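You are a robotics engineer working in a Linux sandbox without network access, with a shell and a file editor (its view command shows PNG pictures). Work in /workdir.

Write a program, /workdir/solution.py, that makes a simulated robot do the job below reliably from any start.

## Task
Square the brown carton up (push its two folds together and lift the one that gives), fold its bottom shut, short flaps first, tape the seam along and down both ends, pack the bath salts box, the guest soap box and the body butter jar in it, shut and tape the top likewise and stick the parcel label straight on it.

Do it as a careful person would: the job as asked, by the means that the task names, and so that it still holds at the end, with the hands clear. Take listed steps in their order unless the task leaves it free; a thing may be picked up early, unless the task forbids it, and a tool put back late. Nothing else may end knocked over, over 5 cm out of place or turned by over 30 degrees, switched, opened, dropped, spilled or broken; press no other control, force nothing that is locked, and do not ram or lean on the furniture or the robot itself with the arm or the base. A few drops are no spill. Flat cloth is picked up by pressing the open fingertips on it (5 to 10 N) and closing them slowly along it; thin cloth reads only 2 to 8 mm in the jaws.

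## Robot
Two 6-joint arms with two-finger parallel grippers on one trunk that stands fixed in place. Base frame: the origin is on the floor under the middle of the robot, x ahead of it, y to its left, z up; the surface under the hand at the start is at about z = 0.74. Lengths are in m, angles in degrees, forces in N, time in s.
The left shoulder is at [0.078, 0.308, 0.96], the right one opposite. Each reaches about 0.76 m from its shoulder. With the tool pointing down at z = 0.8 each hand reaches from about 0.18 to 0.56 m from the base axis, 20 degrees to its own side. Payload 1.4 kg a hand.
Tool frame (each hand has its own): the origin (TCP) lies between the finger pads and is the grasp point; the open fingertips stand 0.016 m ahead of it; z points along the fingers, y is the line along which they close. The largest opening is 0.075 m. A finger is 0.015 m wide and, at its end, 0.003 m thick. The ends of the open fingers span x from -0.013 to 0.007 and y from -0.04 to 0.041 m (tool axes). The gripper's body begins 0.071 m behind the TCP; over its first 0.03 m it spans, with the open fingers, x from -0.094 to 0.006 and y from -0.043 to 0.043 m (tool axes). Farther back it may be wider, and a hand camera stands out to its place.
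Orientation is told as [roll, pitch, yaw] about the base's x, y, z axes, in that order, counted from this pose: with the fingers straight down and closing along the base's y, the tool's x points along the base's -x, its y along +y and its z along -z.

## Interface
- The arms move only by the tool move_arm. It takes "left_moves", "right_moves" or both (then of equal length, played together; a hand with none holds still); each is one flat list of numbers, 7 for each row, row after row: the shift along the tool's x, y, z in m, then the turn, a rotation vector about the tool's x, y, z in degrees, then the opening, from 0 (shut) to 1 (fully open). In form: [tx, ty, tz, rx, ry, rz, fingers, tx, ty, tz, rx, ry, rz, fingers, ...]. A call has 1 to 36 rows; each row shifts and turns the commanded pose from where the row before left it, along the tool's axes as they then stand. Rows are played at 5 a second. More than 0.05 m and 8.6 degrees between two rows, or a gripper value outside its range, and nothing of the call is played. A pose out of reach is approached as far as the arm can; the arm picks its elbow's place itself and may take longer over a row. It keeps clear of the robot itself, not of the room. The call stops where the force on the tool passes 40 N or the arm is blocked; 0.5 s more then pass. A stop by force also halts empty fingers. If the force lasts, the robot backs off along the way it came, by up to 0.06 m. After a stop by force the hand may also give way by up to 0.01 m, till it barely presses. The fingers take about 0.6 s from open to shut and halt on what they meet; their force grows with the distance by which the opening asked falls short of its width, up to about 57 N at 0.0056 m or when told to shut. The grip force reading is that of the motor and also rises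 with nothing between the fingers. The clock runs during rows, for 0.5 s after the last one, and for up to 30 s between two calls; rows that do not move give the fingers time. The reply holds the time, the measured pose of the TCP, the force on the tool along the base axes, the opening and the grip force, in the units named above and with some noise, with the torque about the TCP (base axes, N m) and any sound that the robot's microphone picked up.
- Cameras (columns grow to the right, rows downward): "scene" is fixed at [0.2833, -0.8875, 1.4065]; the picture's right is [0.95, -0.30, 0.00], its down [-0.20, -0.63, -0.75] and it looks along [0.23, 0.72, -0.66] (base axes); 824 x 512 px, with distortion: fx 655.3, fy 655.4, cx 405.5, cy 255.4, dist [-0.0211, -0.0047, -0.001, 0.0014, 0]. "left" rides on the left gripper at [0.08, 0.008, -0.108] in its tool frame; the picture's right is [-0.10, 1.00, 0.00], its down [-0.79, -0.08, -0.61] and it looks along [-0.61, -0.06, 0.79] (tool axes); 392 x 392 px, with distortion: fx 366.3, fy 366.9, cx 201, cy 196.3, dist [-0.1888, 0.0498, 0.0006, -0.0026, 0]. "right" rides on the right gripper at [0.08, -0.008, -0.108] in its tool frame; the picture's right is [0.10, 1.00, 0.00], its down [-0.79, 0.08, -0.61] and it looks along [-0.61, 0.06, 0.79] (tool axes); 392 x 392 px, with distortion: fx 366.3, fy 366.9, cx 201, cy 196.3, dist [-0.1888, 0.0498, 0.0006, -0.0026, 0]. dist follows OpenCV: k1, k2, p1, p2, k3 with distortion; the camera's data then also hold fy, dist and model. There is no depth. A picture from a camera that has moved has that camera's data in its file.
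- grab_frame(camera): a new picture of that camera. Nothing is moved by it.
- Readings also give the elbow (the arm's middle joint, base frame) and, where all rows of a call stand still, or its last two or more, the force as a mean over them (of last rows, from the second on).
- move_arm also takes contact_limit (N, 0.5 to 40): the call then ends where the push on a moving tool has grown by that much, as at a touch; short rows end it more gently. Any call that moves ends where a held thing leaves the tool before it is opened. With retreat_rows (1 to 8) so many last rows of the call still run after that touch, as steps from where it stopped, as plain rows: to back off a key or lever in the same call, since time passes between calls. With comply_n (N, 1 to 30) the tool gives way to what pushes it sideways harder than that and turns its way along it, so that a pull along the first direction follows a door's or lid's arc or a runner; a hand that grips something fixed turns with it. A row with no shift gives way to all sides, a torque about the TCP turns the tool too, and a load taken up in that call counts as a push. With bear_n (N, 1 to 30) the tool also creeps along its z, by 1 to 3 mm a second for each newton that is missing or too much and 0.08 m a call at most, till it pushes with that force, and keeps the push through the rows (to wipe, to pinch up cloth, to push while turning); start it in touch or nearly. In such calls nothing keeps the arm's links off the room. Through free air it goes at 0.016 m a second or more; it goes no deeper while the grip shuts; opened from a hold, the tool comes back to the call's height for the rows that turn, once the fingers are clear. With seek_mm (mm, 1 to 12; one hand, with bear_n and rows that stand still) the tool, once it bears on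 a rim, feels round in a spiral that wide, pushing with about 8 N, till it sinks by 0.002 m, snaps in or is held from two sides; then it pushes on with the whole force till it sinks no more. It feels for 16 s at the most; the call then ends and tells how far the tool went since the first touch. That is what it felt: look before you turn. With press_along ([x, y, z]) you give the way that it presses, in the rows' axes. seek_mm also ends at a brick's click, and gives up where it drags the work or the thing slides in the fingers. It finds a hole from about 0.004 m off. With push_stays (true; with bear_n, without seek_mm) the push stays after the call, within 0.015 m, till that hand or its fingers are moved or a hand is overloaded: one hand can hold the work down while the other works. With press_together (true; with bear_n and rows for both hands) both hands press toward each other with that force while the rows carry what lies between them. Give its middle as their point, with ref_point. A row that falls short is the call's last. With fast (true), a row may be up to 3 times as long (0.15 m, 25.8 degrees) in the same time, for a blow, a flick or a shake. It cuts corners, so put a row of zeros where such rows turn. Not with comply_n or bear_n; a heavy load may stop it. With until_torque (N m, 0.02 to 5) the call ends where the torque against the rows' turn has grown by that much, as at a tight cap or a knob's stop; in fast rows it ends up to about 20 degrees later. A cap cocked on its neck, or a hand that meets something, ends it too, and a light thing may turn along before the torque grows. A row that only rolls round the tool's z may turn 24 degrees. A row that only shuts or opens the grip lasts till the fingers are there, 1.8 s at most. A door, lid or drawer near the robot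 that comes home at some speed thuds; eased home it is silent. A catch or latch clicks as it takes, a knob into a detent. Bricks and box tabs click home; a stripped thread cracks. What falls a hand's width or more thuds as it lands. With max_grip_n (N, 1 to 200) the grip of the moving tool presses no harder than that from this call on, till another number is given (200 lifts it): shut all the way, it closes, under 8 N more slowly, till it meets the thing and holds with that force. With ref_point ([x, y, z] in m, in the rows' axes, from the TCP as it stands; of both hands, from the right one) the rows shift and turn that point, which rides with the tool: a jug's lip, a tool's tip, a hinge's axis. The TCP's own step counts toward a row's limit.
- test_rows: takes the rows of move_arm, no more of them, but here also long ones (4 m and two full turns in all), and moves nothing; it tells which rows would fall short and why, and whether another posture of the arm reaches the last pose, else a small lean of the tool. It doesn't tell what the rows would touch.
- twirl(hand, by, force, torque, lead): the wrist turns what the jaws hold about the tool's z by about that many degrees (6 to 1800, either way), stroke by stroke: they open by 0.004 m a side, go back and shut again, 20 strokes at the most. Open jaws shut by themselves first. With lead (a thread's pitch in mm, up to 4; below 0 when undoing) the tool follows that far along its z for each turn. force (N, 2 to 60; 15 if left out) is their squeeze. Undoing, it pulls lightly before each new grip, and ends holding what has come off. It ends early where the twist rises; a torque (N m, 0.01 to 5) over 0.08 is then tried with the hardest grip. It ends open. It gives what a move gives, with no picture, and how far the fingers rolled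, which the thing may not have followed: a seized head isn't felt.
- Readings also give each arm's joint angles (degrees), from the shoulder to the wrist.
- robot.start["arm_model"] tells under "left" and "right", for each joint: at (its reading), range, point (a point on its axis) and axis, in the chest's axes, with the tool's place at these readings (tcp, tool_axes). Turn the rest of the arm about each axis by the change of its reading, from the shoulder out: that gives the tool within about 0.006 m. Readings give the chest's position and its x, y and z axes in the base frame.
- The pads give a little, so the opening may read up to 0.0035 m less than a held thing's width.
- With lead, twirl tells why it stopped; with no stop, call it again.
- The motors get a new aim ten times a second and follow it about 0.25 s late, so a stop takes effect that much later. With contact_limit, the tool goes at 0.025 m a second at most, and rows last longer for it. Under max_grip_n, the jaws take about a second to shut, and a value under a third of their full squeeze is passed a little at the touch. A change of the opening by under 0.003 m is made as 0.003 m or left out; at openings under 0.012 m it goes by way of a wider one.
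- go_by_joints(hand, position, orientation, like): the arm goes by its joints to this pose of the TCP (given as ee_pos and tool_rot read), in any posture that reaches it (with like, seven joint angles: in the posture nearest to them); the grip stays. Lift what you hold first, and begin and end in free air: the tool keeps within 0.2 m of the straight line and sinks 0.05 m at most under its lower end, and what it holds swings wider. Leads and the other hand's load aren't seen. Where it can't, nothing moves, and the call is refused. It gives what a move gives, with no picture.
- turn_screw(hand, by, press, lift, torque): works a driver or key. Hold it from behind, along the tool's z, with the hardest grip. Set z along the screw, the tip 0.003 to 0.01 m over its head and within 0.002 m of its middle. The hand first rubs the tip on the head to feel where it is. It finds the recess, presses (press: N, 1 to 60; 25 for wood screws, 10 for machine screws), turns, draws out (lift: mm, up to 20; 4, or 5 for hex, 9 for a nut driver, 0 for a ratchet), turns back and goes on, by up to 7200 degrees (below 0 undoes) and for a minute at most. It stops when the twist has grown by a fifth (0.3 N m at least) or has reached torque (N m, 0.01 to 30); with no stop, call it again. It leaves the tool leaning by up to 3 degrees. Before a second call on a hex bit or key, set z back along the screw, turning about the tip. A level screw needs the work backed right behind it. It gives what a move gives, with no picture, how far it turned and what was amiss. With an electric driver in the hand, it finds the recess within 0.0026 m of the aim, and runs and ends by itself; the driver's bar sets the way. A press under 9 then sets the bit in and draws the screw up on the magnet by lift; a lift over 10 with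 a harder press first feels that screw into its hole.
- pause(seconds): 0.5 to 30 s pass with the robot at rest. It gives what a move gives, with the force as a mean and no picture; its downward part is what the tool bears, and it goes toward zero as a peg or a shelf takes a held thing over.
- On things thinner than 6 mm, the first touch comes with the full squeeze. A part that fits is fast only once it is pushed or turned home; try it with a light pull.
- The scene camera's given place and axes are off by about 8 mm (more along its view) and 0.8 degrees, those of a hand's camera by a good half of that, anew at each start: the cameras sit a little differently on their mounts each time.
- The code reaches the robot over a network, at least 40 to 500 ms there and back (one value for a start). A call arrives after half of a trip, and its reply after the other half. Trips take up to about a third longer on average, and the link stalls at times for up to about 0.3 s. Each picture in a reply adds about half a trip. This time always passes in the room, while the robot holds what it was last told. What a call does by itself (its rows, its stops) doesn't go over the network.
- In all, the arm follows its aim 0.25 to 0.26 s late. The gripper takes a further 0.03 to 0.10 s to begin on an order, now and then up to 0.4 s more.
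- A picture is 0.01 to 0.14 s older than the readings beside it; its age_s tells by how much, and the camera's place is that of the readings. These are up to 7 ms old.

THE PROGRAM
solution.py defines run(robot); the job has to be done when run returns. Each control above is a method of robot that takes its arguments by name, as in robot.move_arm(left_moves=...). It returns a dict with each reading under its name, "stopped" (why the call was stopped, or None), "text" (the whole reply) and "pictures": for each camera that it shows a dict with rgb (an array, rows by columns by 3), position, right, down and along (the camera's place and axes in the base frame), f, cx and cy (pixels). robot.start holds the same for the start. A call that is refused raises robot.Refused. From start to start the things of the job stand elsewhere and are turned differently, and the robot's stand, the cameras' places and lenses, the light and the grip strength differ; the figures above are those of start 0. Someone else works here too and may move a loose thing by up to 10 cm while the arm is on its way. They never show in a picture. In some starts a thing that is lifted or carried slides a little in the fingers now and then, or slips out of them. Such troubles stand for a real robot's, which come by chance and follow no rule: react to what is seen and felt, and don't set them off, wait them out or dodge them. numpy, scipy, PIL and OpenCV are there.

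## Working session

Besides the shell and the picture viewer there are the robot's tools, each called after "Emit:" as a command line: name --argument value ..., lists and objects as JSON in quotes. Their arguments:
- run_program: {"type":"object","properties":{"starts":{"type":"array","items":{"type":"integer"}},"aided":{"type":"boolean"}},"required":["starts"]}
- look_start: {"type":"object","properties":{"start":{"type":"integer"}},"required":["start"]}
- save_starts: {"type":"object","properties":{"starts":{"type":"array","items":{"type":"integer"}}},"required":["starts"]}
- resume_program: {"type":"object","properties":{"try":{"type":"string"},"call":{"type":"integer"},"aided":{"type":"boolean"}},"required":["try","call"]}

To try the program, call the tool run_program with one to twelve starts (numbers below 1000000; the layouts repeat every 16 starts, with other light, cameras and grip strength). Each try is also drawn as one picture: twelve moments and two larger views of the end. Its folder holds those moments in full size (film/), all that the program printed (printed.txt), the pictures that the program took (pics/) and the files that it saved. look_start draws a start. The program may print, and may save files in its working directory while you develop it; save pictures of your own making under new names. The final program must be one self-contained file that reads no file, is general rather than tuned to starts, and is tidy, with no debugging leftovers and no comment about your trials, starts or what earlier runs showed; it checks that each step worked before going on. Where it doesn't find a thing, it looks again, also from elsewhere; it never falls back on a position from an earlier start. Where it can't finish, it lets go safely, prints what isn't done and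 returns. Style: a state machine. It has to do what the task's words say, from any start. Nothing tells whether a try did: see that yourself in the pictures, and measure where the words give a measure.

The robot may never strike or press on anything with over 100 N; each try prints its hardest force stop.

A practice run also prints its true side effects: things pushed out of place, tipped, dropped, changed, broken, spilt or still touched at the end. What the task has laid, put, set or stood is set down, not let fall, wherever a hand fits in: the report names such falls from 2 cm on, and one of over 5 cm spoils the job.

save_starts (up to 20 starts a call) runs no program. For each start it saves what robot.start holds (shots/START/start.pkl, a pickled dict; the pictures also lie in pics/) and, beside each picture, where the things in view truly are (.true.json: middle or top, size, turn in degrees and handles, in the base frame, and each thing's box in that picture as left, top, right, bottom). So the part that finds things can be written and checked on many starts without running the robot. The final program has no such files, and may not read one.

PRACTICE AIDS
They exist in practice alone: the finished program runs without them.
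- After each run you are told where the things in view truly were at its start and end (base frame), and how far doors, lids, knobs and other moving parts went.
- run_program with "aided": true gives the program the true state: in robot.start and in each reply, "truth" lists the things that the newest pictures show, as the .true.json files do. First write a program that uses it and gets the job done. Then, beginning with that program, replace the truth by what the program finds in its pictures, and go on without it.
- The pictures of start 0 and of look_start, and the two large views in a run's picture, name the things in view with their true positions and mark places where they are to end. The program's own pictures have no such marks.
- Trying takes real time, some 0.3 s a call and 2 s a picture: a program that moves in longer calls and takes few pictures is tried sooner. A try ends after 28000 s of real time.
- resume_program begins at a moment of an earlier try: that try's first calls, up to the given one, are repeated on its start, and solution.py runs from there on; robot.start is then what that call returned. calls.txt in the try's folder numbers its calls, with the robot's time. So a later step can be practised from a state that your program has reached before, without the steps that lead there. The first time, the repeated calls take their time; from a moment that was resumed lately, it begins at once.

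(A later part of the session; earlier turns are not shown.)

```bash
cd /workdir && cat p/g_survey.py && cat p/f_eyes.py
```

```text
# ---------------------------------------------------------------- the table and what stands on it

UNSEEN = [Box([0.55, 0, 0.76], 0, [0.35, 0.9, 0.08]), Box([0.85, -0.3, 0.85], 0, [0.24, 0.6, 0.17])]


class NotFound(Trouble):
    """No picture shows the thing."""


def on_table(place, height=0.0):
    return np.array([place[0], place[1], TABLE + height])


def plain(share, colours):
    """Whether a fit is good enough to be trusted."""
    return colours > 0.25 and share + 0.5 * min(colours, 0.6) > 0.85


class Bench:
    """Where things stand: (x, y, yaw) by name, and the carton."""

    def __init__(self, hands, eyes):
        self.hands, self.eyes = hands, eyes
        self.places, self.homes, self.carton, self.grip, self.views = {}, {}, None, None, []
        self.stances, self.fallen, self.alarm = collections.Counter(), set(), np.zeros(2)

    def boxes(self, *without):
        """What the arms have to keep clear of."""
        boxes = [Box(self.eyes.scene[0], 0, [0.06] * 3)]
        if not self.homes:
            return boxes + UNSEEN
        for name, place in self.places.items():
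            if name not in without:
                shape = resting(name, self.stances[name]) if self.stances[name] else SHAPES[name]
                boxes += shape.placed(*place).solids
        boxes.append(Box(on_table(self.homes['leaflet']) + [0.3, -0.5, 0], 0, [0.27, 0.3, 0.13]))
        return boxes + ([] if 'carton' in without else [self.carton.bulk()])

    def work_place(self, room):
        """Where the carton's middle is `room` from the tray, as near to the arms as the table and the leaflet allow."""
        tray, leaflet = self.homes['tray'], self.homes['leaflet']
        y = SHAPES['tray'].placed(*tray).edges[..., 1].min() - room
        foot = leaflet[0] - (y - leaflet[1]) * math.tan(math.radians(leaflet[2]))
        return np.array([min(max(0.45, tray[0] - 0.025), foot - 0.18), y])

    def seek(self, name, arm, centre, reach, views, step=0.012):
        """Find a thing in one of the pictures, or else in new ones from elsewhere."""
        for fresh in range(4):
            for view in views:
                place, *quality = find(name, [view], centre, reach, step)
                if plain(*quality):
                    return place
            targets = [on_table(centre) + fresh * 0.04 * heading(120 * fresh)] * (1 + bool(fresh))
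            views = self.eyes.views_round(arm, targets, self.boxes(), distances=(0.42, 0.55), lowest=55)
        raise NotFound('the ' + name + ' was not found')

    def survey(self):
        """Find all things, and calibrate the arms and the cameras on them."""
        eyes, left, right, places = self.eyes, self.hands.left, self.hands.right, {}
        for arm in (left, right):
            self.hands.park(arm, self.boxes())
        views = eyes.glance()
        places['flat'] = self.seek('flat', right, np.array([0.45, -0.15]), 0.3, views[:1])
        across = heading(places['flat'][2])
        middle = on_table(places['flat']) + 0.085 * across
        places['tray'] = self.seek('tray', left, middle - 0.35 * across, 0.2, views[:1])
        targets = [on_table(places['tray'], 0.03) + [0.05, 0, 0], middle]
        views += eyes.views_round(right, [targets[0]] * 4 + [targets[1]] * 6, self.boxes())
        gun = self.seek('gun', right, middle + 0.31 * across - [0.05, 0, 0], 0.22, [])
        hub = on_table(gun, 0.03) + 0.09 * heading(gun[2])
        views += eyes.views_round(right, [hub] * 3, self.boxes(), distances=(0.3, 0.42), lowest=55)
        fits = [find('gun', [view], hub, 0.18, 0.012) for view in views[-3:]]
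        places['gun'] = max(fits, key=lambda fit: sum(fit[1:]))[0]
        views += eyes.views_round(left, [targets[0]] * 6 + [targets[1]] * 4, self.boxes())
        for arm in (left, right):
            eyes.fit_mount(arm, [view for view in views if view.arm is arm])
        eyes.calibrate(views, places, rough=True)
        aside = {'tray': places.pop('tray')}
        for name, centre, reach in (*((item, aside['tray'], 0.14) for item in ITEMS),
                                    ('label', aside['tray'] + [0.17, 0, 0], 0.18)):
            places[name], *quality = find(name, showing(views, centre)[:6], centre, reach)
            if not plain(*quality):
                places[name] = self.seek(name, left, centre, reach + 0.08, [], 0.008)
        if eyes.calibrate(views, places) < 0.6:
            raise Trouble('the pictures do not agree with each other')
        centre = np.mean([places[name] for name in ITEMS], 0)
        aside['tray'], *quality = find('tray', showing(views, centre)[:6], centre, 0.07)
        log('TRAY', np.round(quality, 2))
        if not plain(*quality):
            raise NotFound('the tray was not found')
        behind = middle + [0.27, 0, 0]
        aside['leaflet'] = find('leaflet', views[:1] + showing(views[1:], behind, 0.3)[:5], behind, 0.2, 0.012)[0]
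        self.carton = Carton(*places.pop('flat'), skew=FLAT_SKEW, lying=True)
        self.places = {**places, **aside}
        self.homes = dict(self.places)

    def size(self, name):
        return np.abs(STANCES[name][self.stances[name]]) @ SIZES[name]

    def see(self, name):
        """Look where a thing is now; if it is not there, for any stance, farther round and where it stood at first."""
        left, right = self.hands.left, self.hands.right
        old, screens = self.places.get(name, self.homes[name]), self.carton.panels()
        to_middle, misses = 0.08 * (name == 'gun'), 0
        for attempt in range(12):
            if misses == 7:
                old, misses = self.homes[name], 2
            target = on_table(old, 0.03) + to_middle * heading(old[2]) + 0.11 * heading(90 * misses) * (misses > 2)
            inside = self.carton.surrounds(target)
            views = self.eyes.look(target, self.boxes(), (right,) if inside or name == 'gun' else (left, right),
                                   spread=(0.06, 0.06, 0.02), distances=(0.33, 0.5), lowest=76 if inside else 55)
            if name in STANCES and (name in self.fallen or self.stances[name] or misses > 1):
                place, stance, *quality = find_fallen(name, views, target, 0.16 + to_middle / 2, screens)
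            else:
                stance, (place, *quality) = 0, find(name, views, old, 0.11 + 0.03 * misses, screens=screens)
            log('SEE', name, stance, I((place - old) * [1000, 1000, 1]), np.round(quality, 2), true_miss(self, name, place))
            taken = any(norm((place - there)[:2]) < 0.025 for other, there in self.places.items()
                        if other != name and other in ITEMS and name in ITEMS)
            misses = 0 if plain(*quality) and not taken and (name != 'gun' or quality[1] > 0.45) else misses + 1
            if not misses:
                old, self.places[name], self.stances[name] = place, place, stance
                if norm(on_table(place, 0.03) + to_middle * heading(place[2]) - target) < 0.05 + 0.02 * attempt:
                    self.fallen.discard(name)
                    return place
        raise NotFound('the ' + name + ' was not found')

    def is_news(self, place):
        """A thing that seems again to have been moved to the same place has deceived the eye."""
        last, self.alarm = self.alarm, place[:2]
        return norm(place[:2] - last) > 0.008

    def confirm(self, name, arm):
        """With the hand about to touch a thing: has it been moved meanwhile?"""
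        old = self.places[name]
        if self.stances[name]:
            return
        place, share, colours = find(name, self.eyes.glance(arm), old, 0.11, screens=self.carton.panels())
        log('CONFIRM', name, I((place - old) * [1000, 1000, 1]), np.round([share, colours], 2), true_miss(self, name, place))
        turned = name != 'jar' and abs(wrap(place[2] - old[2], 180)) > 12
        if share > 0.8 and colours > 0.5 and (turned or norm((place - old)[:2]) > 0.012) and self.is_news(place):
            self.places[name] = place
            raise Trouble('the ' + name + ' has been moved')

    def see_carton(self):
        """Look at the carton. If it is not about as expected, try the other ways in which it can stand or lie."""
        for _ in range(3):
            likely = self.carton
            arms = (self.hands.right, self.hands.left)
            self.views = views = self.eyes.look(likely.middle + 0.05 * UP, self.boxes(), arms, distances=(0.38, 0.56))
            carton, support, share = find_carton(views, likely, 0.11, range(-24, 25, 6))
            if share < 0.6 or support < 120:
                log('DOUBT', cstr(carton), round(support), round(share, 2))
                fits = [find_carton(views, Carton(*likely.place[:2], -90, 90, flaps, lower, lying), 0.2, turns, skews)
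                        for flaps, lower in likely.ways()
                        for lying, turns, skews in ((True, range(-45, 46, 9), (FLAT_SKEW, 15, 30, 45, 65, 88)),
                                                    (False, range(-60, 120, 9), [90] if lower else (60, 75, 90)))]
                carton, support, share = max([(carton, support, share), *fits], key=lambda fit: fit[1])
            log('CARTON', cstr(carton), round(support), round(share, 2), true_miss(self, 'carton', carton))
            self.carton = carton
            if share >= 0.55 and support >= 120:
                return carton
            self.carton = likely
        raise NotFound('the carton was not found')

    def see_right_end(self):
        end = self.carton.rim + LONG / 2 * self.carton.u - 0.02 * UP
        return self.eyes.views_round(self.hands.right, [end] * 2, self.boxes(), distances=(0.25, 0.42), lowest=20,
                                     facing=self.carton.u)

    def confirm_carton(self, *arms):
        """Settle the hands next to the carton: has it been moved meanwhile?"""
        self.hands.settle(*arms)
        views, old = self.eyes.glance(*arms), self.carton
        carton, support, share = find_carton(views, old, 0.11, range(-18, 19, 6))
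        before = sum(view.support(old.shape()) for view in views)
        log('CONFIRM', cstr(carton), round(support), round(before), round(share, 2), true_miss(self, 'carton', carton))
        elsewhere = share > 0.6 and support > before + 100 and norm(carton.place - old.place) > 0.02
        if elsewhere and self.is_news(carton.place):
            self.carton = carton
            raise Trouble('the carton has been moved')


# ---------------------------------------------------------------- looking

USUAL_POSTURES = np.array([(20.0, 20, 85, 70, 90, 0), (45.0, 45, 70, 45, 90, 0), (-10.0, 30, 90, 55, 90, 0)])


def picture_pose(picture):
    left, _, right = np.linalg.svd(np.column_stack([picture[key] for key in ('right', 'down', 'along')]))
    return np.array(picture['position'], float), left @ right


class Eyes:
    def __init__(self, hands):
        self.hands, self.random = hands, np.random.default_rng(0)
        self.scene = self.given = picture_pose(hands.robot.start['pictures']['scene'])
        self.mounts, self.errors = {}, np.zeros(2 * ARM_ERRORS + 6)
        for arm in (hands.left, hands.right):
            (eye, axes), (p, R) = picture_pose(hands.robot.start['pictures'][arm.name]), arm.reading
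            self.mounts[arm] = (R.T @ (eye - p), R.T @ axes)

    def camera(self, arm, p, R):
        return p + R @ self.mounts[arm][0], R @ self.mounts[arm][1]

    def view(self, arm=None):
        """A new picture from this arm's camera, or from the scene camera."""
        name = arm.name if arm else 'scene'
        picture = self.hands.robot.grab_frame(camera=name)['pictures'][name]
        view = View(picture, *(self.camera(arm, arm.p, arm.R) if arm else self.scene))
        view.arm, view.joints = arm, arm and arm.joints
        for each in (self.hands.left, self.hands.right):
            parts = arm_parts(each.side, each.p, each.R, each.width / 0.075)
            for points, radius in parts[:3] if each is arm else parts:
                view.cover(points, radius + (0 if each is arm else 0.008))
        return view

    def viewpoints(self, arm, target, boxes, distances=(0.33, 0.5), lowest=45, facing=UP):
        """Rows of joint angles at which the arm is clear and its camera faces the target, past the fingertips."""
        count = 6000
        turns = self.random.uniform((0, 0, 0), (360, 90 - lowest, 360), (count, 3))
        axes = Rotation.from_euler('ZYZ', turns, degrees=True).as_matrix() @ DOWN
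        axes = axes[axes[:, :, 2] @ facing < -0.5]
        eyes = target - axes @ unit([0, -0.1, 1]) * self.random.uniform(*distances, (len(axes), 1))
        R = axes @ self.mounts[arm][1].T
        joints = inverse(arm.side, eyes - R @ self.mounts[arm][0], R)
        joints = joints[slack(joints).min(1) > 9][:400]
        return joints[clearance(arm.side, joints, arm.shape(1.0), boxes, self.hands.other(arm).balls()).min(1) > 0.035]

    def go_to(self, arm, joints, boxes):
        places, axes, _ = forward(arm.side, joints)
        arm.trim = np.zeros(6)
        self.hands.go(arm, self.hands.route(arm, (places[0], axes[0], 1.0), boxes))
        arm.idle = True

    def look(self, target, boxes, arms, spread=(0.1, 0.12, 0.05), **options):
        """Pictures from the scene camera and from these hands, which go where they hide little of the target."""
        points, eyes = target + grid(1, 1, depth=True) * spread, [self.scene[0]]
        for arm in arms:
            rows = self.viewpoints(arm, target, boxes, **options)
            if not len(rows):
                continue
            cost = np.linalg.norm((rows - arm.joints) * JOINT_WEIGHTS, axis=1) + 4 * np.maximum(rows[:, 0] - 25, 0)
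            cost += 400 * sum(shadow(arm.side, rows, eye, points) for eye in eyes)
            other = self.hands.other(arm)
            if len(eyes) > 1 or len(arms) == 1:
                cost += [400 * shadow(other.side, other.joints, self.camera(arm, p, R)[0], points)[0]
                         for p, R in zip(*forward(arm.side, rows)[:2])]
            for row in rows[cost.argsort()[:4]]:
                with contextlib.suppress(NoWay):
                    self.go_to(arm, row, boxes)
                    break
            eyes.append(self.camera(arm, arm.p, arm.R)[0])
        return self.glance(*arms)

    def glance(self, *arms):
        self.hands.wait(0.5)
        return [self.view(arm) for arm in (None, *arms)]

    def views_round(self, arm, targets, boxes, **options):
        """One picture of each target, from postures that differ as much as they can."""
        chosen, views = [], []
        for target in targets:
            rows = self.viewpoints(arm, target, boxes, **options)
            if len(rows):
                gaps = [np.linalg.norm((rows - other) * JOINT_WEIGHTS, axis=1) for other in chosen or [arm.joints]]
                chosen.append(rows[np.min(gaps, 0).argmax() if chosen else gaps[0].argmin()])
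        while chosen:
            joints = chosen.pop(np.linalg.norm((chosen - arm.joints) * JOINT_WEIGHTS, axis=1).argmin())
            with contextlib.suppress(NoWay):
                self.go_to(arm, joints, boxes)
                self.hands.wait(0.5)
                views.append(self.view(arm))
        return views

    def fit_mount(self, arm, views):
        """Place the camera on its hand by the fingers, which alone stay sharp in the mean of its pictures."""
        mean = View(dict(views[0].picture, rgb=np.mean([view.picture['rgb'] for view in views], 0)), *self.mounts[arm])
        shifts = grid(0.016, 0.002, depth=True)
        eye = mean.eye - shifts[mean.score(fingers_shape(), shifts, 0.002).argmax()]
        eye, share = refine(lambda x: (fingers_shape(), [(x, mean.axes)]), eye, near(eye, 0.005), [mean],
                            (2, 1.2, 0.8, 0.8))
        if share > 0.7:
            self.mounts[arm] = (eye, mean.axes)

    def calibrate(self, views, places, rough=False):
        """Fit the arms' errors, the scene camera and the things' places together, so that all pictures agree."""
        arms, names, given = (self.hands.left, self.hands.right), list(places), self.given

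        def split(x):
            errors, scene, things = np.split(x, [2 * ARM_ERRORS, 2 * ARM_ERRORS + 6])
            pose = given[0] + 0.008 * scene[:3], given[1] @ rot(0.7 * scene[3:])
            return dict(zip(arms, errors.reshape(2, -1))), pose, dict(zip(names, things.reshape(-1, 3)))

        def model(x):
            errors, scene, things = split(x)
            return together(things), [self.camera(view.arm, *calibrated(view.arm.side, view.joints, errors[view.arm]))
                                      if view.arm else scene for view in views]

        def prior(x):
            """All errors are small, and those at the fingertips are some millimetres."""
            tips = [calibrated(arm.side, joints, errors)[0] - forward(arm.side, joints)[0][0]
                    for arm, errors in split(x)[0].items() for joints in USUAL_POSTURES]
            return np.concatenate([x[:len(self.errors)], np.ravel(tips) / 0.008, stay(x[len(self.errors):])])

        x = np.concatenate([self.errors, *places.values()])
        stay = near(x[len(self.errors):], np.tile([0.03, 0.03, 8], len(names)))
        for view, pose in zip(views, model(x)[1]):
            view.eye, view.axes = pose
        if rough:
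            matches = [(view, view.match(together({name: line_up(name, places[name], view) for name in names}), 6))
                       for view in views]
            for _ in range(2):
                x = adjust(model, x, prior, matches, [30, 15, 8, 4, 3, 3])
        x, share = refine(model, x, prior, views, (6, 4, 3) if rough else (5, 3, 2, 2))
        errors, self.scene, things = split(x)
        self.errors = x[:len(self.errors)]
        for arm in arms:
            arm.correct(errors[arm])
        places.update(things)
        return share


def together(places):
    return sum((SHAPES[name].placed(*place) for name, place in places.items()), Shape())


def line_up(name, place, view):
    """Where a thing shows in a picture whose camera is not calibrated yet; out of the way if it hardly shows."""
    shape = SHAPES[name].placed(*place)
    if view.lookup(view.free, view.project(shape.edges[:, 0])).mean() < 0.3:
        return place + [0, 5, 0]
    yaws = place[2] + np.arange(-9, 10, 3)[:, None]
    return search(lambda x: SHAPES[name].placed(*x), [view], place, 0.066, yaws, 0.006)[0][1]


def showing(views, place, least=0.5):
    """The views that show the table round this place, the clearest first."""
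    points = np.array([*place[:2], TABLE + 0.02]) + grid(0.1, 0.05)
    shares = {view: view.lookup(view.free, view.project(points)).mean() for view in views}
    return sorted((view for view in views if shares[view] > least), key=lambda view: -shares[view])


def find(name, views, centre, reach, step=0.006, screens=()):
    """The place of a thing that stands as it should, and how well its edges and colours fit there."""
    yaws = {'jar': [0], 'label': range(-50, 51, 10), 'leaflet': range(-30, 31, 5), 'gun': range(-180, 180, 8),
            'flat': range(-135, -44, 3)}.get(name, range(0, 180, 5))
    place, *quality = locate(lambda x: SHAPES[name].placed(*x), views, centre, reach, [[yaw] for yaw in yaws],
                             (0.02, 0.02, 10), step, screens)
    if name == 'gun':  # its roll outweighs its handle, so try all ways round the roll
        hub, *quality = locate(lambda x: SHAPES[name].placed(*gun_place(*x)), views, gun_hub(place), 0.004,
                               [[yaw] for yaw in range(-180, 180, 3)], (0.02, 0.02, 10), 0.004, screens)
        place = gun_place(*hub)
    return place, *quality


def find_fallen(name, views, centre, reach, screens=()):
    """The place and the stance of a thing that may lie in any way; an item may also be tilted on the tray's rim."""
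    middle, free = (HUB, 0.01) if name == 'gun' else (np.zeros(3), 1)
    middles = [axes @ middle * [1, 1, 0] for axes in STANCES[name]]
    shapes = [resting(name, stance).moved(-middle, np.eye(3)) for stance, middle in enumerate(middles)]

    def make(x):
        tilt = rot([*x[4:6], 0])
        return shapes[round(x[3])].moved((TABLE + x[6]) * UP - TABLE * tilt[:, 2], tilt).placed(*x[:3])

    yaws = range(-180, 180, 6 if name == 'gun' else 10)
    others = [(yaw, stance, 0, 0, 0) for stance in range(len(shapes)) for yaw in yaws]
    errors = (0.02, 0.02, 10, 1, 8 * free, 8 * free, 0.005 * free)
    x, *quality = locate(make, views, centre, reach, others, errors, 0.008, screens, 10)
    return x[:3] - rot(x[2] * UP) @ middles[round(x[3])], round(x[3]), *quality


def find_carton(views, likely, reach, turns, skews=None):
    """The carton that fits the pictures best of those that stand or lie like the likely one, and how well it does."""
    def carton(x):
        return Carton(*x[:4], x[4:], likely.lower, likely.lying)

    def support(x, seen, flap=None):
        shape = carton(x).shape(flap)
        return sum(view.support(shape) for view in seen)

    def best_of(tries):
        fits = [refine_place(lambda x: carton(x).shape(), x, [0.02, 0.02, 5, 5, 5, 5, 5, 5], views) for x in tries]
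        return max(fits, key=lambda fit: support(fit[0], fit[2]))

    others = [(likely.yaw + turn, skew, *likely.flaps) for turn in turns for skew in skews or [likely.skew]]
    found = search(lambda x: carton(x).shape(), views, likely.place, reach, others, 0.008)
    first, _, aligned = best_of(x for _, x in found[:5])
    x = first
    for flap in () if likely.lying else (0, 2, 1, 3):
        tries = [np.where(np.arange(8) == 4 + flap, angle, x) for angle in range(-12, 93, 4)]
        x = max(tries, key=lambda x: support(x, aligned, flap) - 0.2 * abs(x[4 + flap] - likely.flaps[flap]))
    shut = np.array([*first[:3], 90, 90, 90, 90, 90])
    x, share, aligned = best_of([x for x in (x, first) if min(x[[4, 6]]) < 62] + [shut])
    return carton(x), support(x, aligned), share


def tape_share(views, carton, points):
    """The share of these points of the seam (in the carton's axes) that are more orange than the card beside them."""
    shape, on_end, taped = carton.shape(), points[0, 2] < 0, np.zeros(len(points), bool)
    for view, side in itertools.product(refine_place(lambda x: shape, [], [], views)[2], (-1, 1)):
        tape, card = (view.redness(carton.rim + (points + [0, side * aside, 0]) @ carton.axes.T, shape)
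                      for aside in (0.012, 0.038))
        facing = unit(view.eye - carton.rim - carton.axes @ points[0]) @ (carton.u if on_end else UP)
        if facing > 0.25 and not np.isnan(card).all():
            taped |= (tape - card > (0.13 if on_end else 0.25)) & (card > np.nanmax(card) - 0.25)
    return taped.mean()
```

```bash
cd /workdir && cat p/z_job.py && grep -n "def locate" -A32 p/d_vision.py p/e_things.py | head -90; grep -n "def settle" -A30 p/c_motion.py; grep -E "^(CONFIRM|SEE|rooms|relay|PRINT|width|at_rim)" runs/134_start139/log.txt | tail -70
```

```text
# ---------------------------------------------------------------- the job

PATIENCE = 12
TASKS = {'bottom': 'shutting and taping the bottom', 'top': 'shutting and taping the top',
         'gun': 'putting the tape gun back', 'label': 'sticking the label on'}


class Job:
    """A state machine. Each state does one step; `judge` then looks at what came of it and chooses the next."""

    def __init__(self, robot):
        self.hands = Hands(robot)
        self.eyes = Eyes(self.hands)
        self.bench = Bench(self.hands, self.eyes)
        self.arms = (self.hands.left, self.hands.right)
        self.to_pack = list(ITEMS)
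        self.undone = list(TASKS)
        self.gun_touched, self.last_step, self.goal, self.more_room = False, None, None, 0.0
        self.begun = self.spun = None  # the side last seen with a strip on it, and the one spun round since
        self.tries = collections.Counter()

    def run(self, state):
        while state:
            attempt = (state.__name__, len(self.undone), len(self.to_pack))
            self.tries[attempt] += 1
            if state != self.judge and self.tries[attempt] > PATIENCE:
                state = self.give_up
            if state not in (self.judge, self.recover, self.shift):
                self.last_step = state
            try:
                state = state()
            except Exception as trouble:
                print(state.__name__ + ':', trouble)
                state = None if state == self.give_up else self.recover

    def survey(self):
        self.bench.survey()
        return self.square

    def judge(self):
        for arm in self.arms:
            arm.idle = True
        carton = self.bench.see_carton()
        if carton.lying:
            return self.turn_over if carton.lower else self.square if carton.skew < 72 else self.stand
        if carton.lower and self.to_pack:
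            return self.shift if self.misplaced(self.packing_place(), 0.04, 12) else self.pack
        if carton.shut:
            return self.judge_tape(carton)
        near_flap, right_flap, far_flap, left_flap = carton.flaps
        if self.misplaced(self.bench.work_place(0.155), 0.02 if far_flap < 30 else 0.04, 8):
            return self.shift
        if far_flap < 30:
            if min(left_flap, right_flap) >= 42:
                return self.far_flap
            crooked = max(near_flap, far_flap) > (1 if self.last_step == self.short_flaps else 4)
            return self.spread if crooked and self.last_step != self.spread else self.short_flaps
        return self.near_flap if near_flap < 30 else self.tape

    def judge_tape(self, carton):
        """Each strip covers the right end and over half of the seam; the carton is spun round for the second."""
        bench, half = self.bench, dots(np.linspace(0.006, 0.114, 13), [0], 0.003)
        side = 'top' if carton.lower else 'bottom'
        if abs(wrap(carton.yaw + 90, 180)) > 35:
            self.spun = self.begun
            return self.spin
        if self.misplaced(bench.work_place(0.18), 0.07, 12):
            return self.shift
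        views = bench.views + ([] if tape_share(bench.views, carton, END_TAPE) > 0.8 else bench.see_right_end())
        log('TAPED', *(round(tape_share(views, carton, points), 2) for points in (half, half * [-1, 1, 1], END_TAPE)))
        if tape_share(views, carton, half) < 0.95 or tape_share(views, carton, END_TAPE) < 0.8:
            return self.tape
        self.begun = side
        if self.spun != side or tape_share(views, carton, half * [-1, 1, 1]) < 0.6:
            return self.spin
        if side in self.undone:
            self.undone.remove(side)
        return self.turn_over if side == 'bottom' else self.return_gun if 'gun' in self.undone else self.label

    def misplaced(self, place, distance, angle):
        self.goal, carton = place, self.bench.carton
        return norm(carton.place[:2] - place) > distance or abs(wrap(carton.yaw + 90, 180)) > angle

    def packing_place(self):
        return self.bench.work_place(max(0.18, self.bench.work_place(0)[1] + 0.23) + self.more_room)

    def square(self):
        square_up(self.bench)
        return self.judge

    def stand(self):
        stand_up(self.bench)
        return self.judge

    def shift(self):
        carton = self.bench.carton
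        (shift if carton.lower or carton.flaps[0] > 30 else drag)(self.bench, self.goal)
        return self.judge

    def spread(self):
        for flap in (2, 0):
            if self.bench.carton.flaps[flap] > 1:
                spread(self.bench, flap)
        return self.judge

    def short_flaps(self):
        crease_short_flaps(self.bench)
        return self.judge

    def far_flap(self):
        fold_far_flap(self.bench)
        return self.judge

    def near_flap(self):
        turn_flat(self.bench, 0)
        return self.judge

    def tape(self):
        bench = self.bench
        bench.see('gun')
        if not self.gun_touched:
            bench.homes['gun'], self.gun_touched = bench.places['gun'], True
        if not gun_is_ready(bench):
            move_gun(bench, gun_rest(bench))
            return self.tape
        pick_gun(bench, gun_grip(True))
        bring_gun(bench)
        lay_strip(bench, roller_aside(bench, hold_shut(bench)))
        let_go(bench)
        put_gun(bench, gun_rest(bench))
        return self.judge

    def spin(self):
        spin(self.bench, self.bench.work_place(0.18))
        return self.judge

    def turn_over(self):
        turn_over(self.bench, self.packing_place())
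        return self.judge

    def pack(self):
        """An item counts as packed once it is seen in the carton, or was let go there and shows nowhere else."""
        bench, name = self.bench, self.to_pack[0]
        try:
            bench.see(name)
        except NotFound:
            if not bench.carton.surrounds(bench.places[name]):
                raise
        if bench.carton.surrounds(bench.places[name]):
            del bench.places[self.to_pack.pop(0)]
            return self.judge
        for least in (0.004, 0):
            if pack(bench, name, least) or any(set_aside(bench, later, least) for later in self.to_pack[:0:-1]):
                return self.pack
        self.to_pack.append(self.to_pack.pop(0))
        self.more_room = min(self.more_room + 0.05 * (len(self.to_pack) == 1), 0.1)
        return self.judge

    def return_gun(self):
        bench = self.bench
        bench.see('gun')
        miss, stance = bench.places['gun'] - bench.homes['gun'], bench.stances['gun']
        if norm(miss[:2]) < 0.02 and abs(wrap(miss[2])) < 10 and not stance:
            self.undone.remove('gun')
            return self.judge
        place = move_gun(bench, bench.homes['gun'])
        if not stance:
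            bench.homes['gun'] = place
        return self.return_gun

    def label(self):
        if not self.hands.left.holds:
            self.bench.see('label')
            take_label(self.bench)
        lay_label(self.bench)
        return self.press_label

    def press_label(self):
        for arm in self.arms:
            arm.idle = True
        self.bench.see_carton()
        press_label(self.bench)
        return self.check_label

    def check_label(self):
        self.bench.see_carton()
        if abs(label_askew(self.bench)) > 5:
            return self.give_up
        self.undone.remove('label')
        return self.finish

    def finish(self):
        for arm in self.arms:
            self.hands.park(arm, self.bench.boxes())

    def give_up(self):
        """Lower what is still held till it touches, let go and get clear."""
        tasks = [TASKS[task] for task in self.undone] + ['packing the ' + name for name in self.to_pack]
        print('Not done:', ', '.join(tasks))
        for arm in self.arms:
            if arm.holds:
                arm.restart()
                with contextlib.suppress(Trouble):
                    self.hands.go(arm, arm.backed((TABLE - arm.tip()[2]) * UP), step=0.01, contact_limit=12)
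            if not arm.idle:
                self.hands.draw_back(arm, TABLE + 0.3)
        self.finish()

    def recover(self):
        """Put back what the hands still hold, and draw them back."""
        bench = self.bench
        for arm in self.arms:
            if arm.holds and arm.holds[0] != 'label' and not self.hands.still_holds(arm):
                name, place = arm.holds[:2]
                bench.places[name], arm.holds = np.array([*arm.p[:2], place[2]]), None
                bench.fallen.add(name)
            if not arm.holds and not arm.idle:
                self.hands.draw_back(arm, bench.carton.rim[2] + 0.11 if bench.carton else TABLE)
        for arm in self.arms:
            if arm.holds:
                name, place, *pose = arm.holds
                arm.restart()
                self.hands.go(arm, arm.backed(0.02 * UP, 0.1 * UP), step=0.02)
                if name == 'gun':
                    put_gun(bench, place, STANCES[name][bench.stances[name]])
                elif name == 'label':
                    return self.label
                else:
                    bench.places[name] = place
                    set_down(bench, arm, name, [raised(pose[0], height) for height in (0.06, 0.015, 0)])
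        return self.judge if bench.carton else self.survey


def run(robot):
    job = Job(robot)
    job.run(job.survey)
p/d_vision.py:245:def locate(make, views, centre, reach, others, errors, step=0.008, screens=(), count=4):
p/d_vision.py-246-    """The best place of a shape, and the share of its edges and of its colours that the pictures show there."""
p/d_vision.py-247-    def shape(x):
p/d_vision.py-248-        return make(x) + Shape(solids=screens)
p/d_vision.py-249-
p/d_vision.py-250-    def score(fit):
p/d_vision.py-251-        return sum(view.score(shape(fit[0]), np.zeros((1, 3)), 0.003)[0] for view in fit[2])
p/d_vision.py-252-
p/d_vision.py-253-    fits = [refine_place(shape, x, errors, views) for _, x in search(shape, views, centre, reach, others, step)[:count]]
p/d_vision.py-254-    place, share, views = max(fits, key=score)
p/d_vision.py-255-    colours = [right for view in views for right in view.colours(shape(place))]
p/d_vision.py-256-    return place, share, np.mean(colours) if colours else float(not make(place).spots)
p/d_vision.py-257-
p/d_vision.py-258-
253:    def settle(self, *arms):
254-        """Make up for what the soft joints stay behind their command."""
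255-        self.wait(0.5)
256-        for arm in arms:
257-            arm.trim = arm.trim + np.clip(arm.joints_for(*arm.goal[:2]) - arm.joints, -4, 4)
258-        self.move(**{arm.name: [arm.goal] * 2 for arm in arms})
259-
260-
CONFIRM lie(485,-183,-87,2)(-2,1,2,2) 140 89 0.73 miss(2,3,1,0)
CONFIRM lie(483,-260,-89,86)(0,1,1,1) 87 82 0.7 miss(0,2,0,0)
CONFIRM legs(456,-161,-96,90)(1,24,-4,0) 138 64 0.63 miss(4,0,0,1)(0,19,-3,0)
CONFIRM legs(460,-168,-94,88)(-2,66,-2,61) 181 57 0.76 miss(4,0,1,0)(-1,1,-1,0)
CONFIRM legs(459,-168,-94,88)(-1,64,0,47) 171 154 0.62 miss(3,1,1,-1)(1,-1,1,-49)
CONFIRM legs(478,-175,-94,90)(-1,87,43,83) 175 113 0.86 miss(3,1,0,0)(0,0,-1,-3)
SEE gun 0 (14,-13,2) [0.69 0.86] miss(16,-11,1) tilt0
CONFIRM gun (-1,28,-6) [0.71 1.  ] miss(15,17,-4) tilt0
PRINT tape: stopped in row 4 (right hand): the force on the tool passed its limit at 48 N (the readings are from after the stop); the commanded pose is now the measured one
SEE gun 0 (-11,11,0) [0.65 0.78] miss(4,-2,1) tilt0
CONFIRM gun (14,14,-4) [0.78 1.  ] miss(19,12,-3) tilt0
SEE gun 0 (-6,1,0) [0.95 0.93] miss(2,4,-2) tilt0
CONFIRM gun (4,-2,-1) [0.8  0.86] miss(5,2,-2) tilt0
CONFIRM legs(479,-176,-96,90)(45,86,42,85) 125 52 0.65 miss(4,0,0,0)(0,-1,-1,-2)
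CONFIRM legs(479,-175,-95,89)(90,90,90,90) 96 82 0.58 miss(3,2,1,-1)(0,0,1,0)
CONFIRM legs(473,-198,-13,90)(90,90,90,90) 145 68 0.66 miss(3,2,1,-1)(1,0,0,0)
SEE gun 0 (-16,9,1) [0.73 0.92] miss(-10,6,-1) tilt0
CONFIRM gun (17,-8,-1) [0.89 1.  ] miss(6,-1,-1) tilt0
PRINT tape: the gun has been moved
SEE gun 0 (-6,4,0) [0.85 1.  ] miss(0,2,-1) tilt0
CONFIRM gun (6,0,-1) [0.87 0.9 ] miss(6,3,-2) tilt0
CONFIRM legs(476,-199,-92,90)(56,23,58,88) 70 15 0.46 miss(4,1,0,0)(-33,-67,-32,-2)
CONFIRM legs(475,-198,-91,89)(90,90,90,90) 108 34 0.63 miss(2,0,0,-1)(0,0,0,0)
SEE salts 0 (-2,-1,0) [0.92 0.94] miss(-1,-1,0) tilt0
rooms salts (-9,-4,1,7,5,4,7,9,9,8,4,0,-4,-7,-16) (9,-9,-89) direct -124
relay right salts (473,44,195) -25 13 13 [ True]
at_rim salts False
CONFIRM salts (12,21,0) [0.82 0.76] miss(11,19,-1) tilt0
PRINT pack: the salts has been moved
SEE salts 0 (-11,-19,1) [0.9  0.87] miss(-1,0,0) tilt0
rooms salts (-9,-4,1,7,5,4,7,9,9,8,4,0,-4,-7,-16) (9,-9,-89) direct -133
relay right salts (473,44,195) -25 13 13 [ True]
at_rim salts False
CONFIRM salts (5,23,0) [0.73 0.77] miss(4,23,0) tilt0
width 0.0386
PRINT pack: the salts is not between the fingers
SEE salts 2 (8,-11,-181) [0.93 0.88] miss(2,2,0) tilt90
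rooms salts (-8,-3,1,8,6,6,8,10,9,9,6,1,-4,-7,-16) (7,-7,-89) direct -134
relay right salts (503,-31,195) -25 16 16 [False]
at_rim salts True
width 0.0525
PRINT pack: the salts is not between the fingers
SEE salts 1 (6,-10,180) [0.95 0.87] miss(2,3,0) tilt180
rooms salts (-9,-4,1,7,5,4,7,9,9,8,4,0,-4,-7,-16) (9,-9,-89) direct -113
relay right salts (473,44,195) -25 13 13 [ True]
at_rim salts True
width 0.0407
PRINT pack: the salts is not between the fingers
SEE salts 2 (-1,-15,1) [0.91 0.67] miss(0,-1,0) tilt90
rooms salts (-8,-3,2,8,6,6,8,10,9,9,6,1,-4,-7,-16) (7,-7,-89) direct -1
relay right salts (503,-31,195) -25 16 16 [False]
at_rim salts True
width 0.0526
PRINT pack: the salts is not between the fingers
SEE salts 0 (6,-11,-180) [0.94 0.71] miss(-1,-4,0) tilt0
rooms salts (-9,-4,1,7,5,4,7,9,9,8,4,0,-4,-7,-16) (9,-9,-89) direct 11
at_rim salts False
CONFIRM salts (9,25,180) [0.78 0.75] miss(8,21,0) tilt0
width 0.0417
PRINT pack: the salts is not between the fingers
```

```bash
cd /workdir && cat near.py; grep -n -E "^(IN|PRINT|SEE|relay|rooms|CONFIRM)" runs/134_start141/log.txt | tail -70
```

```text
"""near.py RUNGLOB : how far bystanders moved, and the largest forces by state (aided dev runs)"""
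import sys,glob,pickle,numpy as np,re
for d in sorted(glob.glob('runs/'+sys.argv[1]),key=lambda d:int(d.split('start')[1])):
    L=open(d+'/log.txt').read().split('\n'); st=[(int(l.split()[2]),l.split()[1]) for l in L if l.startswith('== ')]
    state=lambda n:[s for k,s in st if k<=max(n-1,0)][-1]
    first={};far={};F={}
    with open(d+'/obs.pkl','rb') as f:
        while 1:
            try:o=pickle.load(f)
            except EOFError:break
            for t in o.get('truth') or []:
                if t['name'] in('toiletries tray','label feeder','carton leaflet') and 'centre' in t:
                    c=np.array(t['centre']); first.setdefault(t['name'],c); m=np.linalg.norm(c-first[t['name']])
                    if m>far.get(t['name'],(0.004,))[0]+.001: far[t['name']]=(round(m,3),o['n'],state(o['n']))
            for a in('left','right'):
                if a+'_wrist_force' in o:
                    m=np.linalg.norm(o[a+'_wrist_force'])
                    if m>F.get(state(o['n']),(26,))[0]: F[state(o['n'])]=(int(m),a[0],o['n'])
    print(d[5:],far,F,[l[6:70] for l in L if l.startswith(('PRINT','CRASH'))],[l for l in L if l.startswith(('END','pinch'))],[l for l in L if l.startswith('IN ')][-1:])
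37:CONFIRM lie(597,-270,-82,-1)(-3,-8,-4,0) 102 59 0.55 miss(52,6,-1,-3)
60:CONFIRM lie(554,-315,-79,85)(6,-2,0,5) 193 153 0.74 miss(-1,1,0,-1)
82:CONFIRM legs(480,-291,-85,89)(4,0,0,0) 224 248 0.65 miss(1,-5,0,5)(4,0,1,0)
98:CONFIRM legs(482,-273,-85,82)(3,-1,-3,2) 235 129 0.67 miss(2,-2,0,2)(3,1,-3,2)
117:CONFIRM legs(485,-279,-87,88)(1,63,-1,60) 325 191 0.78 miss(1,-2,0,0)(2,2,0,1)
122:CONFIRM legs(485,-280,-87,87)(-3,63,-5,96) 361 290 0.77 miss(0,-3,0,-1)(-2,1,-4,-1)
156:CONFIRM legs(505,-282,-85,89)(0,76,45,84) 315 277 0.75 miss(0,-3,0,2)(1,-13,1,-1)
176:SEE gun 0 (-1,1,-1) [0.96 1.  ] miss(-3,0,-1) tilt0
181:CONFIRM gun (-1,-3,1) [0.89 0.93] miss(-4,-3,0) tilt0
192:SEE gun 0 (0,1,0) [0.88 0.9 ] miss(-3,1,-1) tilt0
196:CONFIRM gun (1,-1,0) [0.9  0.87] miss(-3,0,-1) tilt0
205:CONFIRM legs(503,-286,-87,90)(44,84,38,88) 187 167 0.68 miss(0,-3,0,1)(-1,-2,1,1)
218:INHAND 4.1 4 0.66
273:CONFIRM legs(501,-283,-87,90)(90,90,90,90) 112 107 0.65 miss(-1,-1,0,0)(0,0,0,0)
287:CONFIRM legs(493,-297,-14,90)(90,90,90,90) 208 91 0.66 miss(0,-3,1,0)(0,0,0,0)
302:SEE gun 0 (2,0,2) [0.99 1.  ] miss(-1,-1,0) tilt0
307:CONFIRM gun (1,-2,1) [0.89 0.88] miss(0,-3,0) tilt0
316:CONFIRM legs(501,-299,-94,89)(90,90,90,90) 121 119 0.64 miss(0,-3,1,-1)(0,0,0,0)
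329:INHAND 2.2 -2 0.58
378:CONFIRM legs(501,-296,-94,90)(90,90,90,90) 150 17 0.76 miss(-1,-1,-1,0)(0,0,0,0)
397:SEE salts 0 (-1,1,0) [0.87 0.77] miss(0,1,0) tilt0
398:rooms salts (-10,-5,1,6,5,4,7,9,9,8,3,-1,-4,-12,-20) (-14,-14,90) direct -170
399:relay right salts (473,-509,30) 25 9 9 [False]
404:CONFIRM salts (7,1,0) [0.93 0.5 ] miss(6,2,0) tilt0
417:SEE salts 0 (-1,0,1) [0.87 0.77] miss(-1,-3,0) tilt0
418:rooms salts (-10,-5,1,6,5,4,7,9,9,8,3,-1,-4,-12,-20) (-14,-14,90) direct 15
422:CONFIRM salts (0,0,0) [0.99 0.93] miss(-2,-3,0) tilt0
434:SEE salts 0 (3,5,180) [0.75 0.62] miss(-1,1,-1) tilt0
439:IN salts(-14,38,26)t0 soap(-325,-31,19)t0 jar(-228,-28,24)t0
443:SEE soap 0 (0,2,-1) [0.83 0.86] miss(0,2,-1) tilt0
444:rooms soap (9,9,7,6,-1,-7,-13,-18,-26,-14,-2,8,7,6,5) (-5,5,-89) direct 10
450:CONFIRM soap (2,-2,0) [1.   0.93] miss(2,-1,-1) tilt0
462:SEE soap 0 (-4,-1,181) [0.92 0.89] miss(0,2,-1) tilt0
467:IN salts(-13,39,26)t0 soap(-59,-37,22)t0 jar(-227,-27,24)t0
471:SEE jar 0 (0,0,0) [1.   0.76] miss(1,0,0) tilt0
472:rooms jar (9,9,7,6,-1,-7,-13,-18,-26,-14,-2,8,7,6,5) (5,5,91) direct 15
477:CONFIRM jar (3,2,0) [1.   0.38] miss(4,3,0) tilt0
489:SEE jar 0 (-7,-1,89) [1.   0.45] miss(1,0,0) tilt0
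494:IN salts(-14,39,26)t0 soap(-59,-37,22)t0 jar(68,-37,27)t0
500:CONFIRM up(496,-291,-90,90)(0,-1,1,0) 156 60 0.77 miss(0,-2,0,0)(1,-1,0,0)
514:IN salts(-14,39,26)t0 soap(-60,-37,22)t0 jar(68,-36,27)t0
520:CONFIRM up(494,-270,-92,91)(2,0,3,1) 170 58 0.7 miss(1,-3,0,1)(4,0,2,1)
539:CONFIRM up(493,-270,-92,89)(-1,61,1,59) 374 244 0.78 miss(0,-2,1,-1)(0,-2,0,1)
544:CONFIRM up(494,-271,-92,90)(-1,60,1,51) 247 193 0.7 miss(1,-3,0,0)(0,-3,0,-46)
578:CONFIRM up(502,-269,-94,88)(0,85,44,88) 276 258 0.72 miss(-1,-2,-1,-2)(0,-2,0,1)
598:SEE gun 0 (4,-4,6) [0.95 1.  ] miss(-1,-2,0) tilt0
603:CONFIRM gun (-1,2,-1) [0.93 0.88] miss(-2,0,-2) tilt0
612:CONFIRM up(508,-273,-92,89)(44,84,42,87) 241 208 0.75 miss(0,-3,1,-1)(0,-2,-1,1)
625:INHAND 6.6 10 0.64
679:CONFIRM up(499,-194,-85,90)(48,88,45,88) 131 37 0.72 miss(2,-3,0,0)(-3,0,-1,1)
695:SEE gun 0 (3,-3,4) [0.93 1.  ] miss(-1,-2,0) tilt0
699:CONFIRM gun (1,-1,0) [0.86 0.88] miss(0,-3,0) tilt0
708:CONFIRM up(489,-265,-88,90)(51,85,49,88) 232 209 0.71 miss(1,-3,0,1)(1,-2,3,1)
721:INHAND -1.6 -7 0.78
774:CONFIRM up(488,-266,-88,88)(90,90,90,90) 84 67 0.57 miss(0,-4,0,-2)(0,0,0,0)
788:CONFIRM up(488,-294,-12,90)(90,90,90,90) 146 66 0.64 miss(1,-2,1,0)(0,0,0,0)
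803:SEE gun 0 (3,-3,4) [0.99 1.  ] miss(-1,-1,0) tilt0
808:CONFIRM gun (1,-1,0) [0.86 0.88] miss(-1,-3,1) tilt0
817:CONFIRM up(493,-295,-88,89)(90,90,90,90) 139 92 0.69 miss(1,-1,0,0)(0,0,0,0)
830:INHAND 1.7 4 0.69
876:SEE gun 0 (4,-3,5) [0.96 1.  ] miss(-1,-1,0) tilt0
881:CONFIRM gun (-3,2,-2) [0.85 1.  ] miss(-4,1,-2) tilt0
892:SEE gun 0 (-3,-3,0) [0.9  0.98] miss(-2,-2,0) tilt0
901:SEE label 0 (0,0,0) [1.   0.95] miss(0,1,0) tilt0
907:CONFIRM label (0,0,1) [1. 1.] miss(0,1,1) tilt0
```

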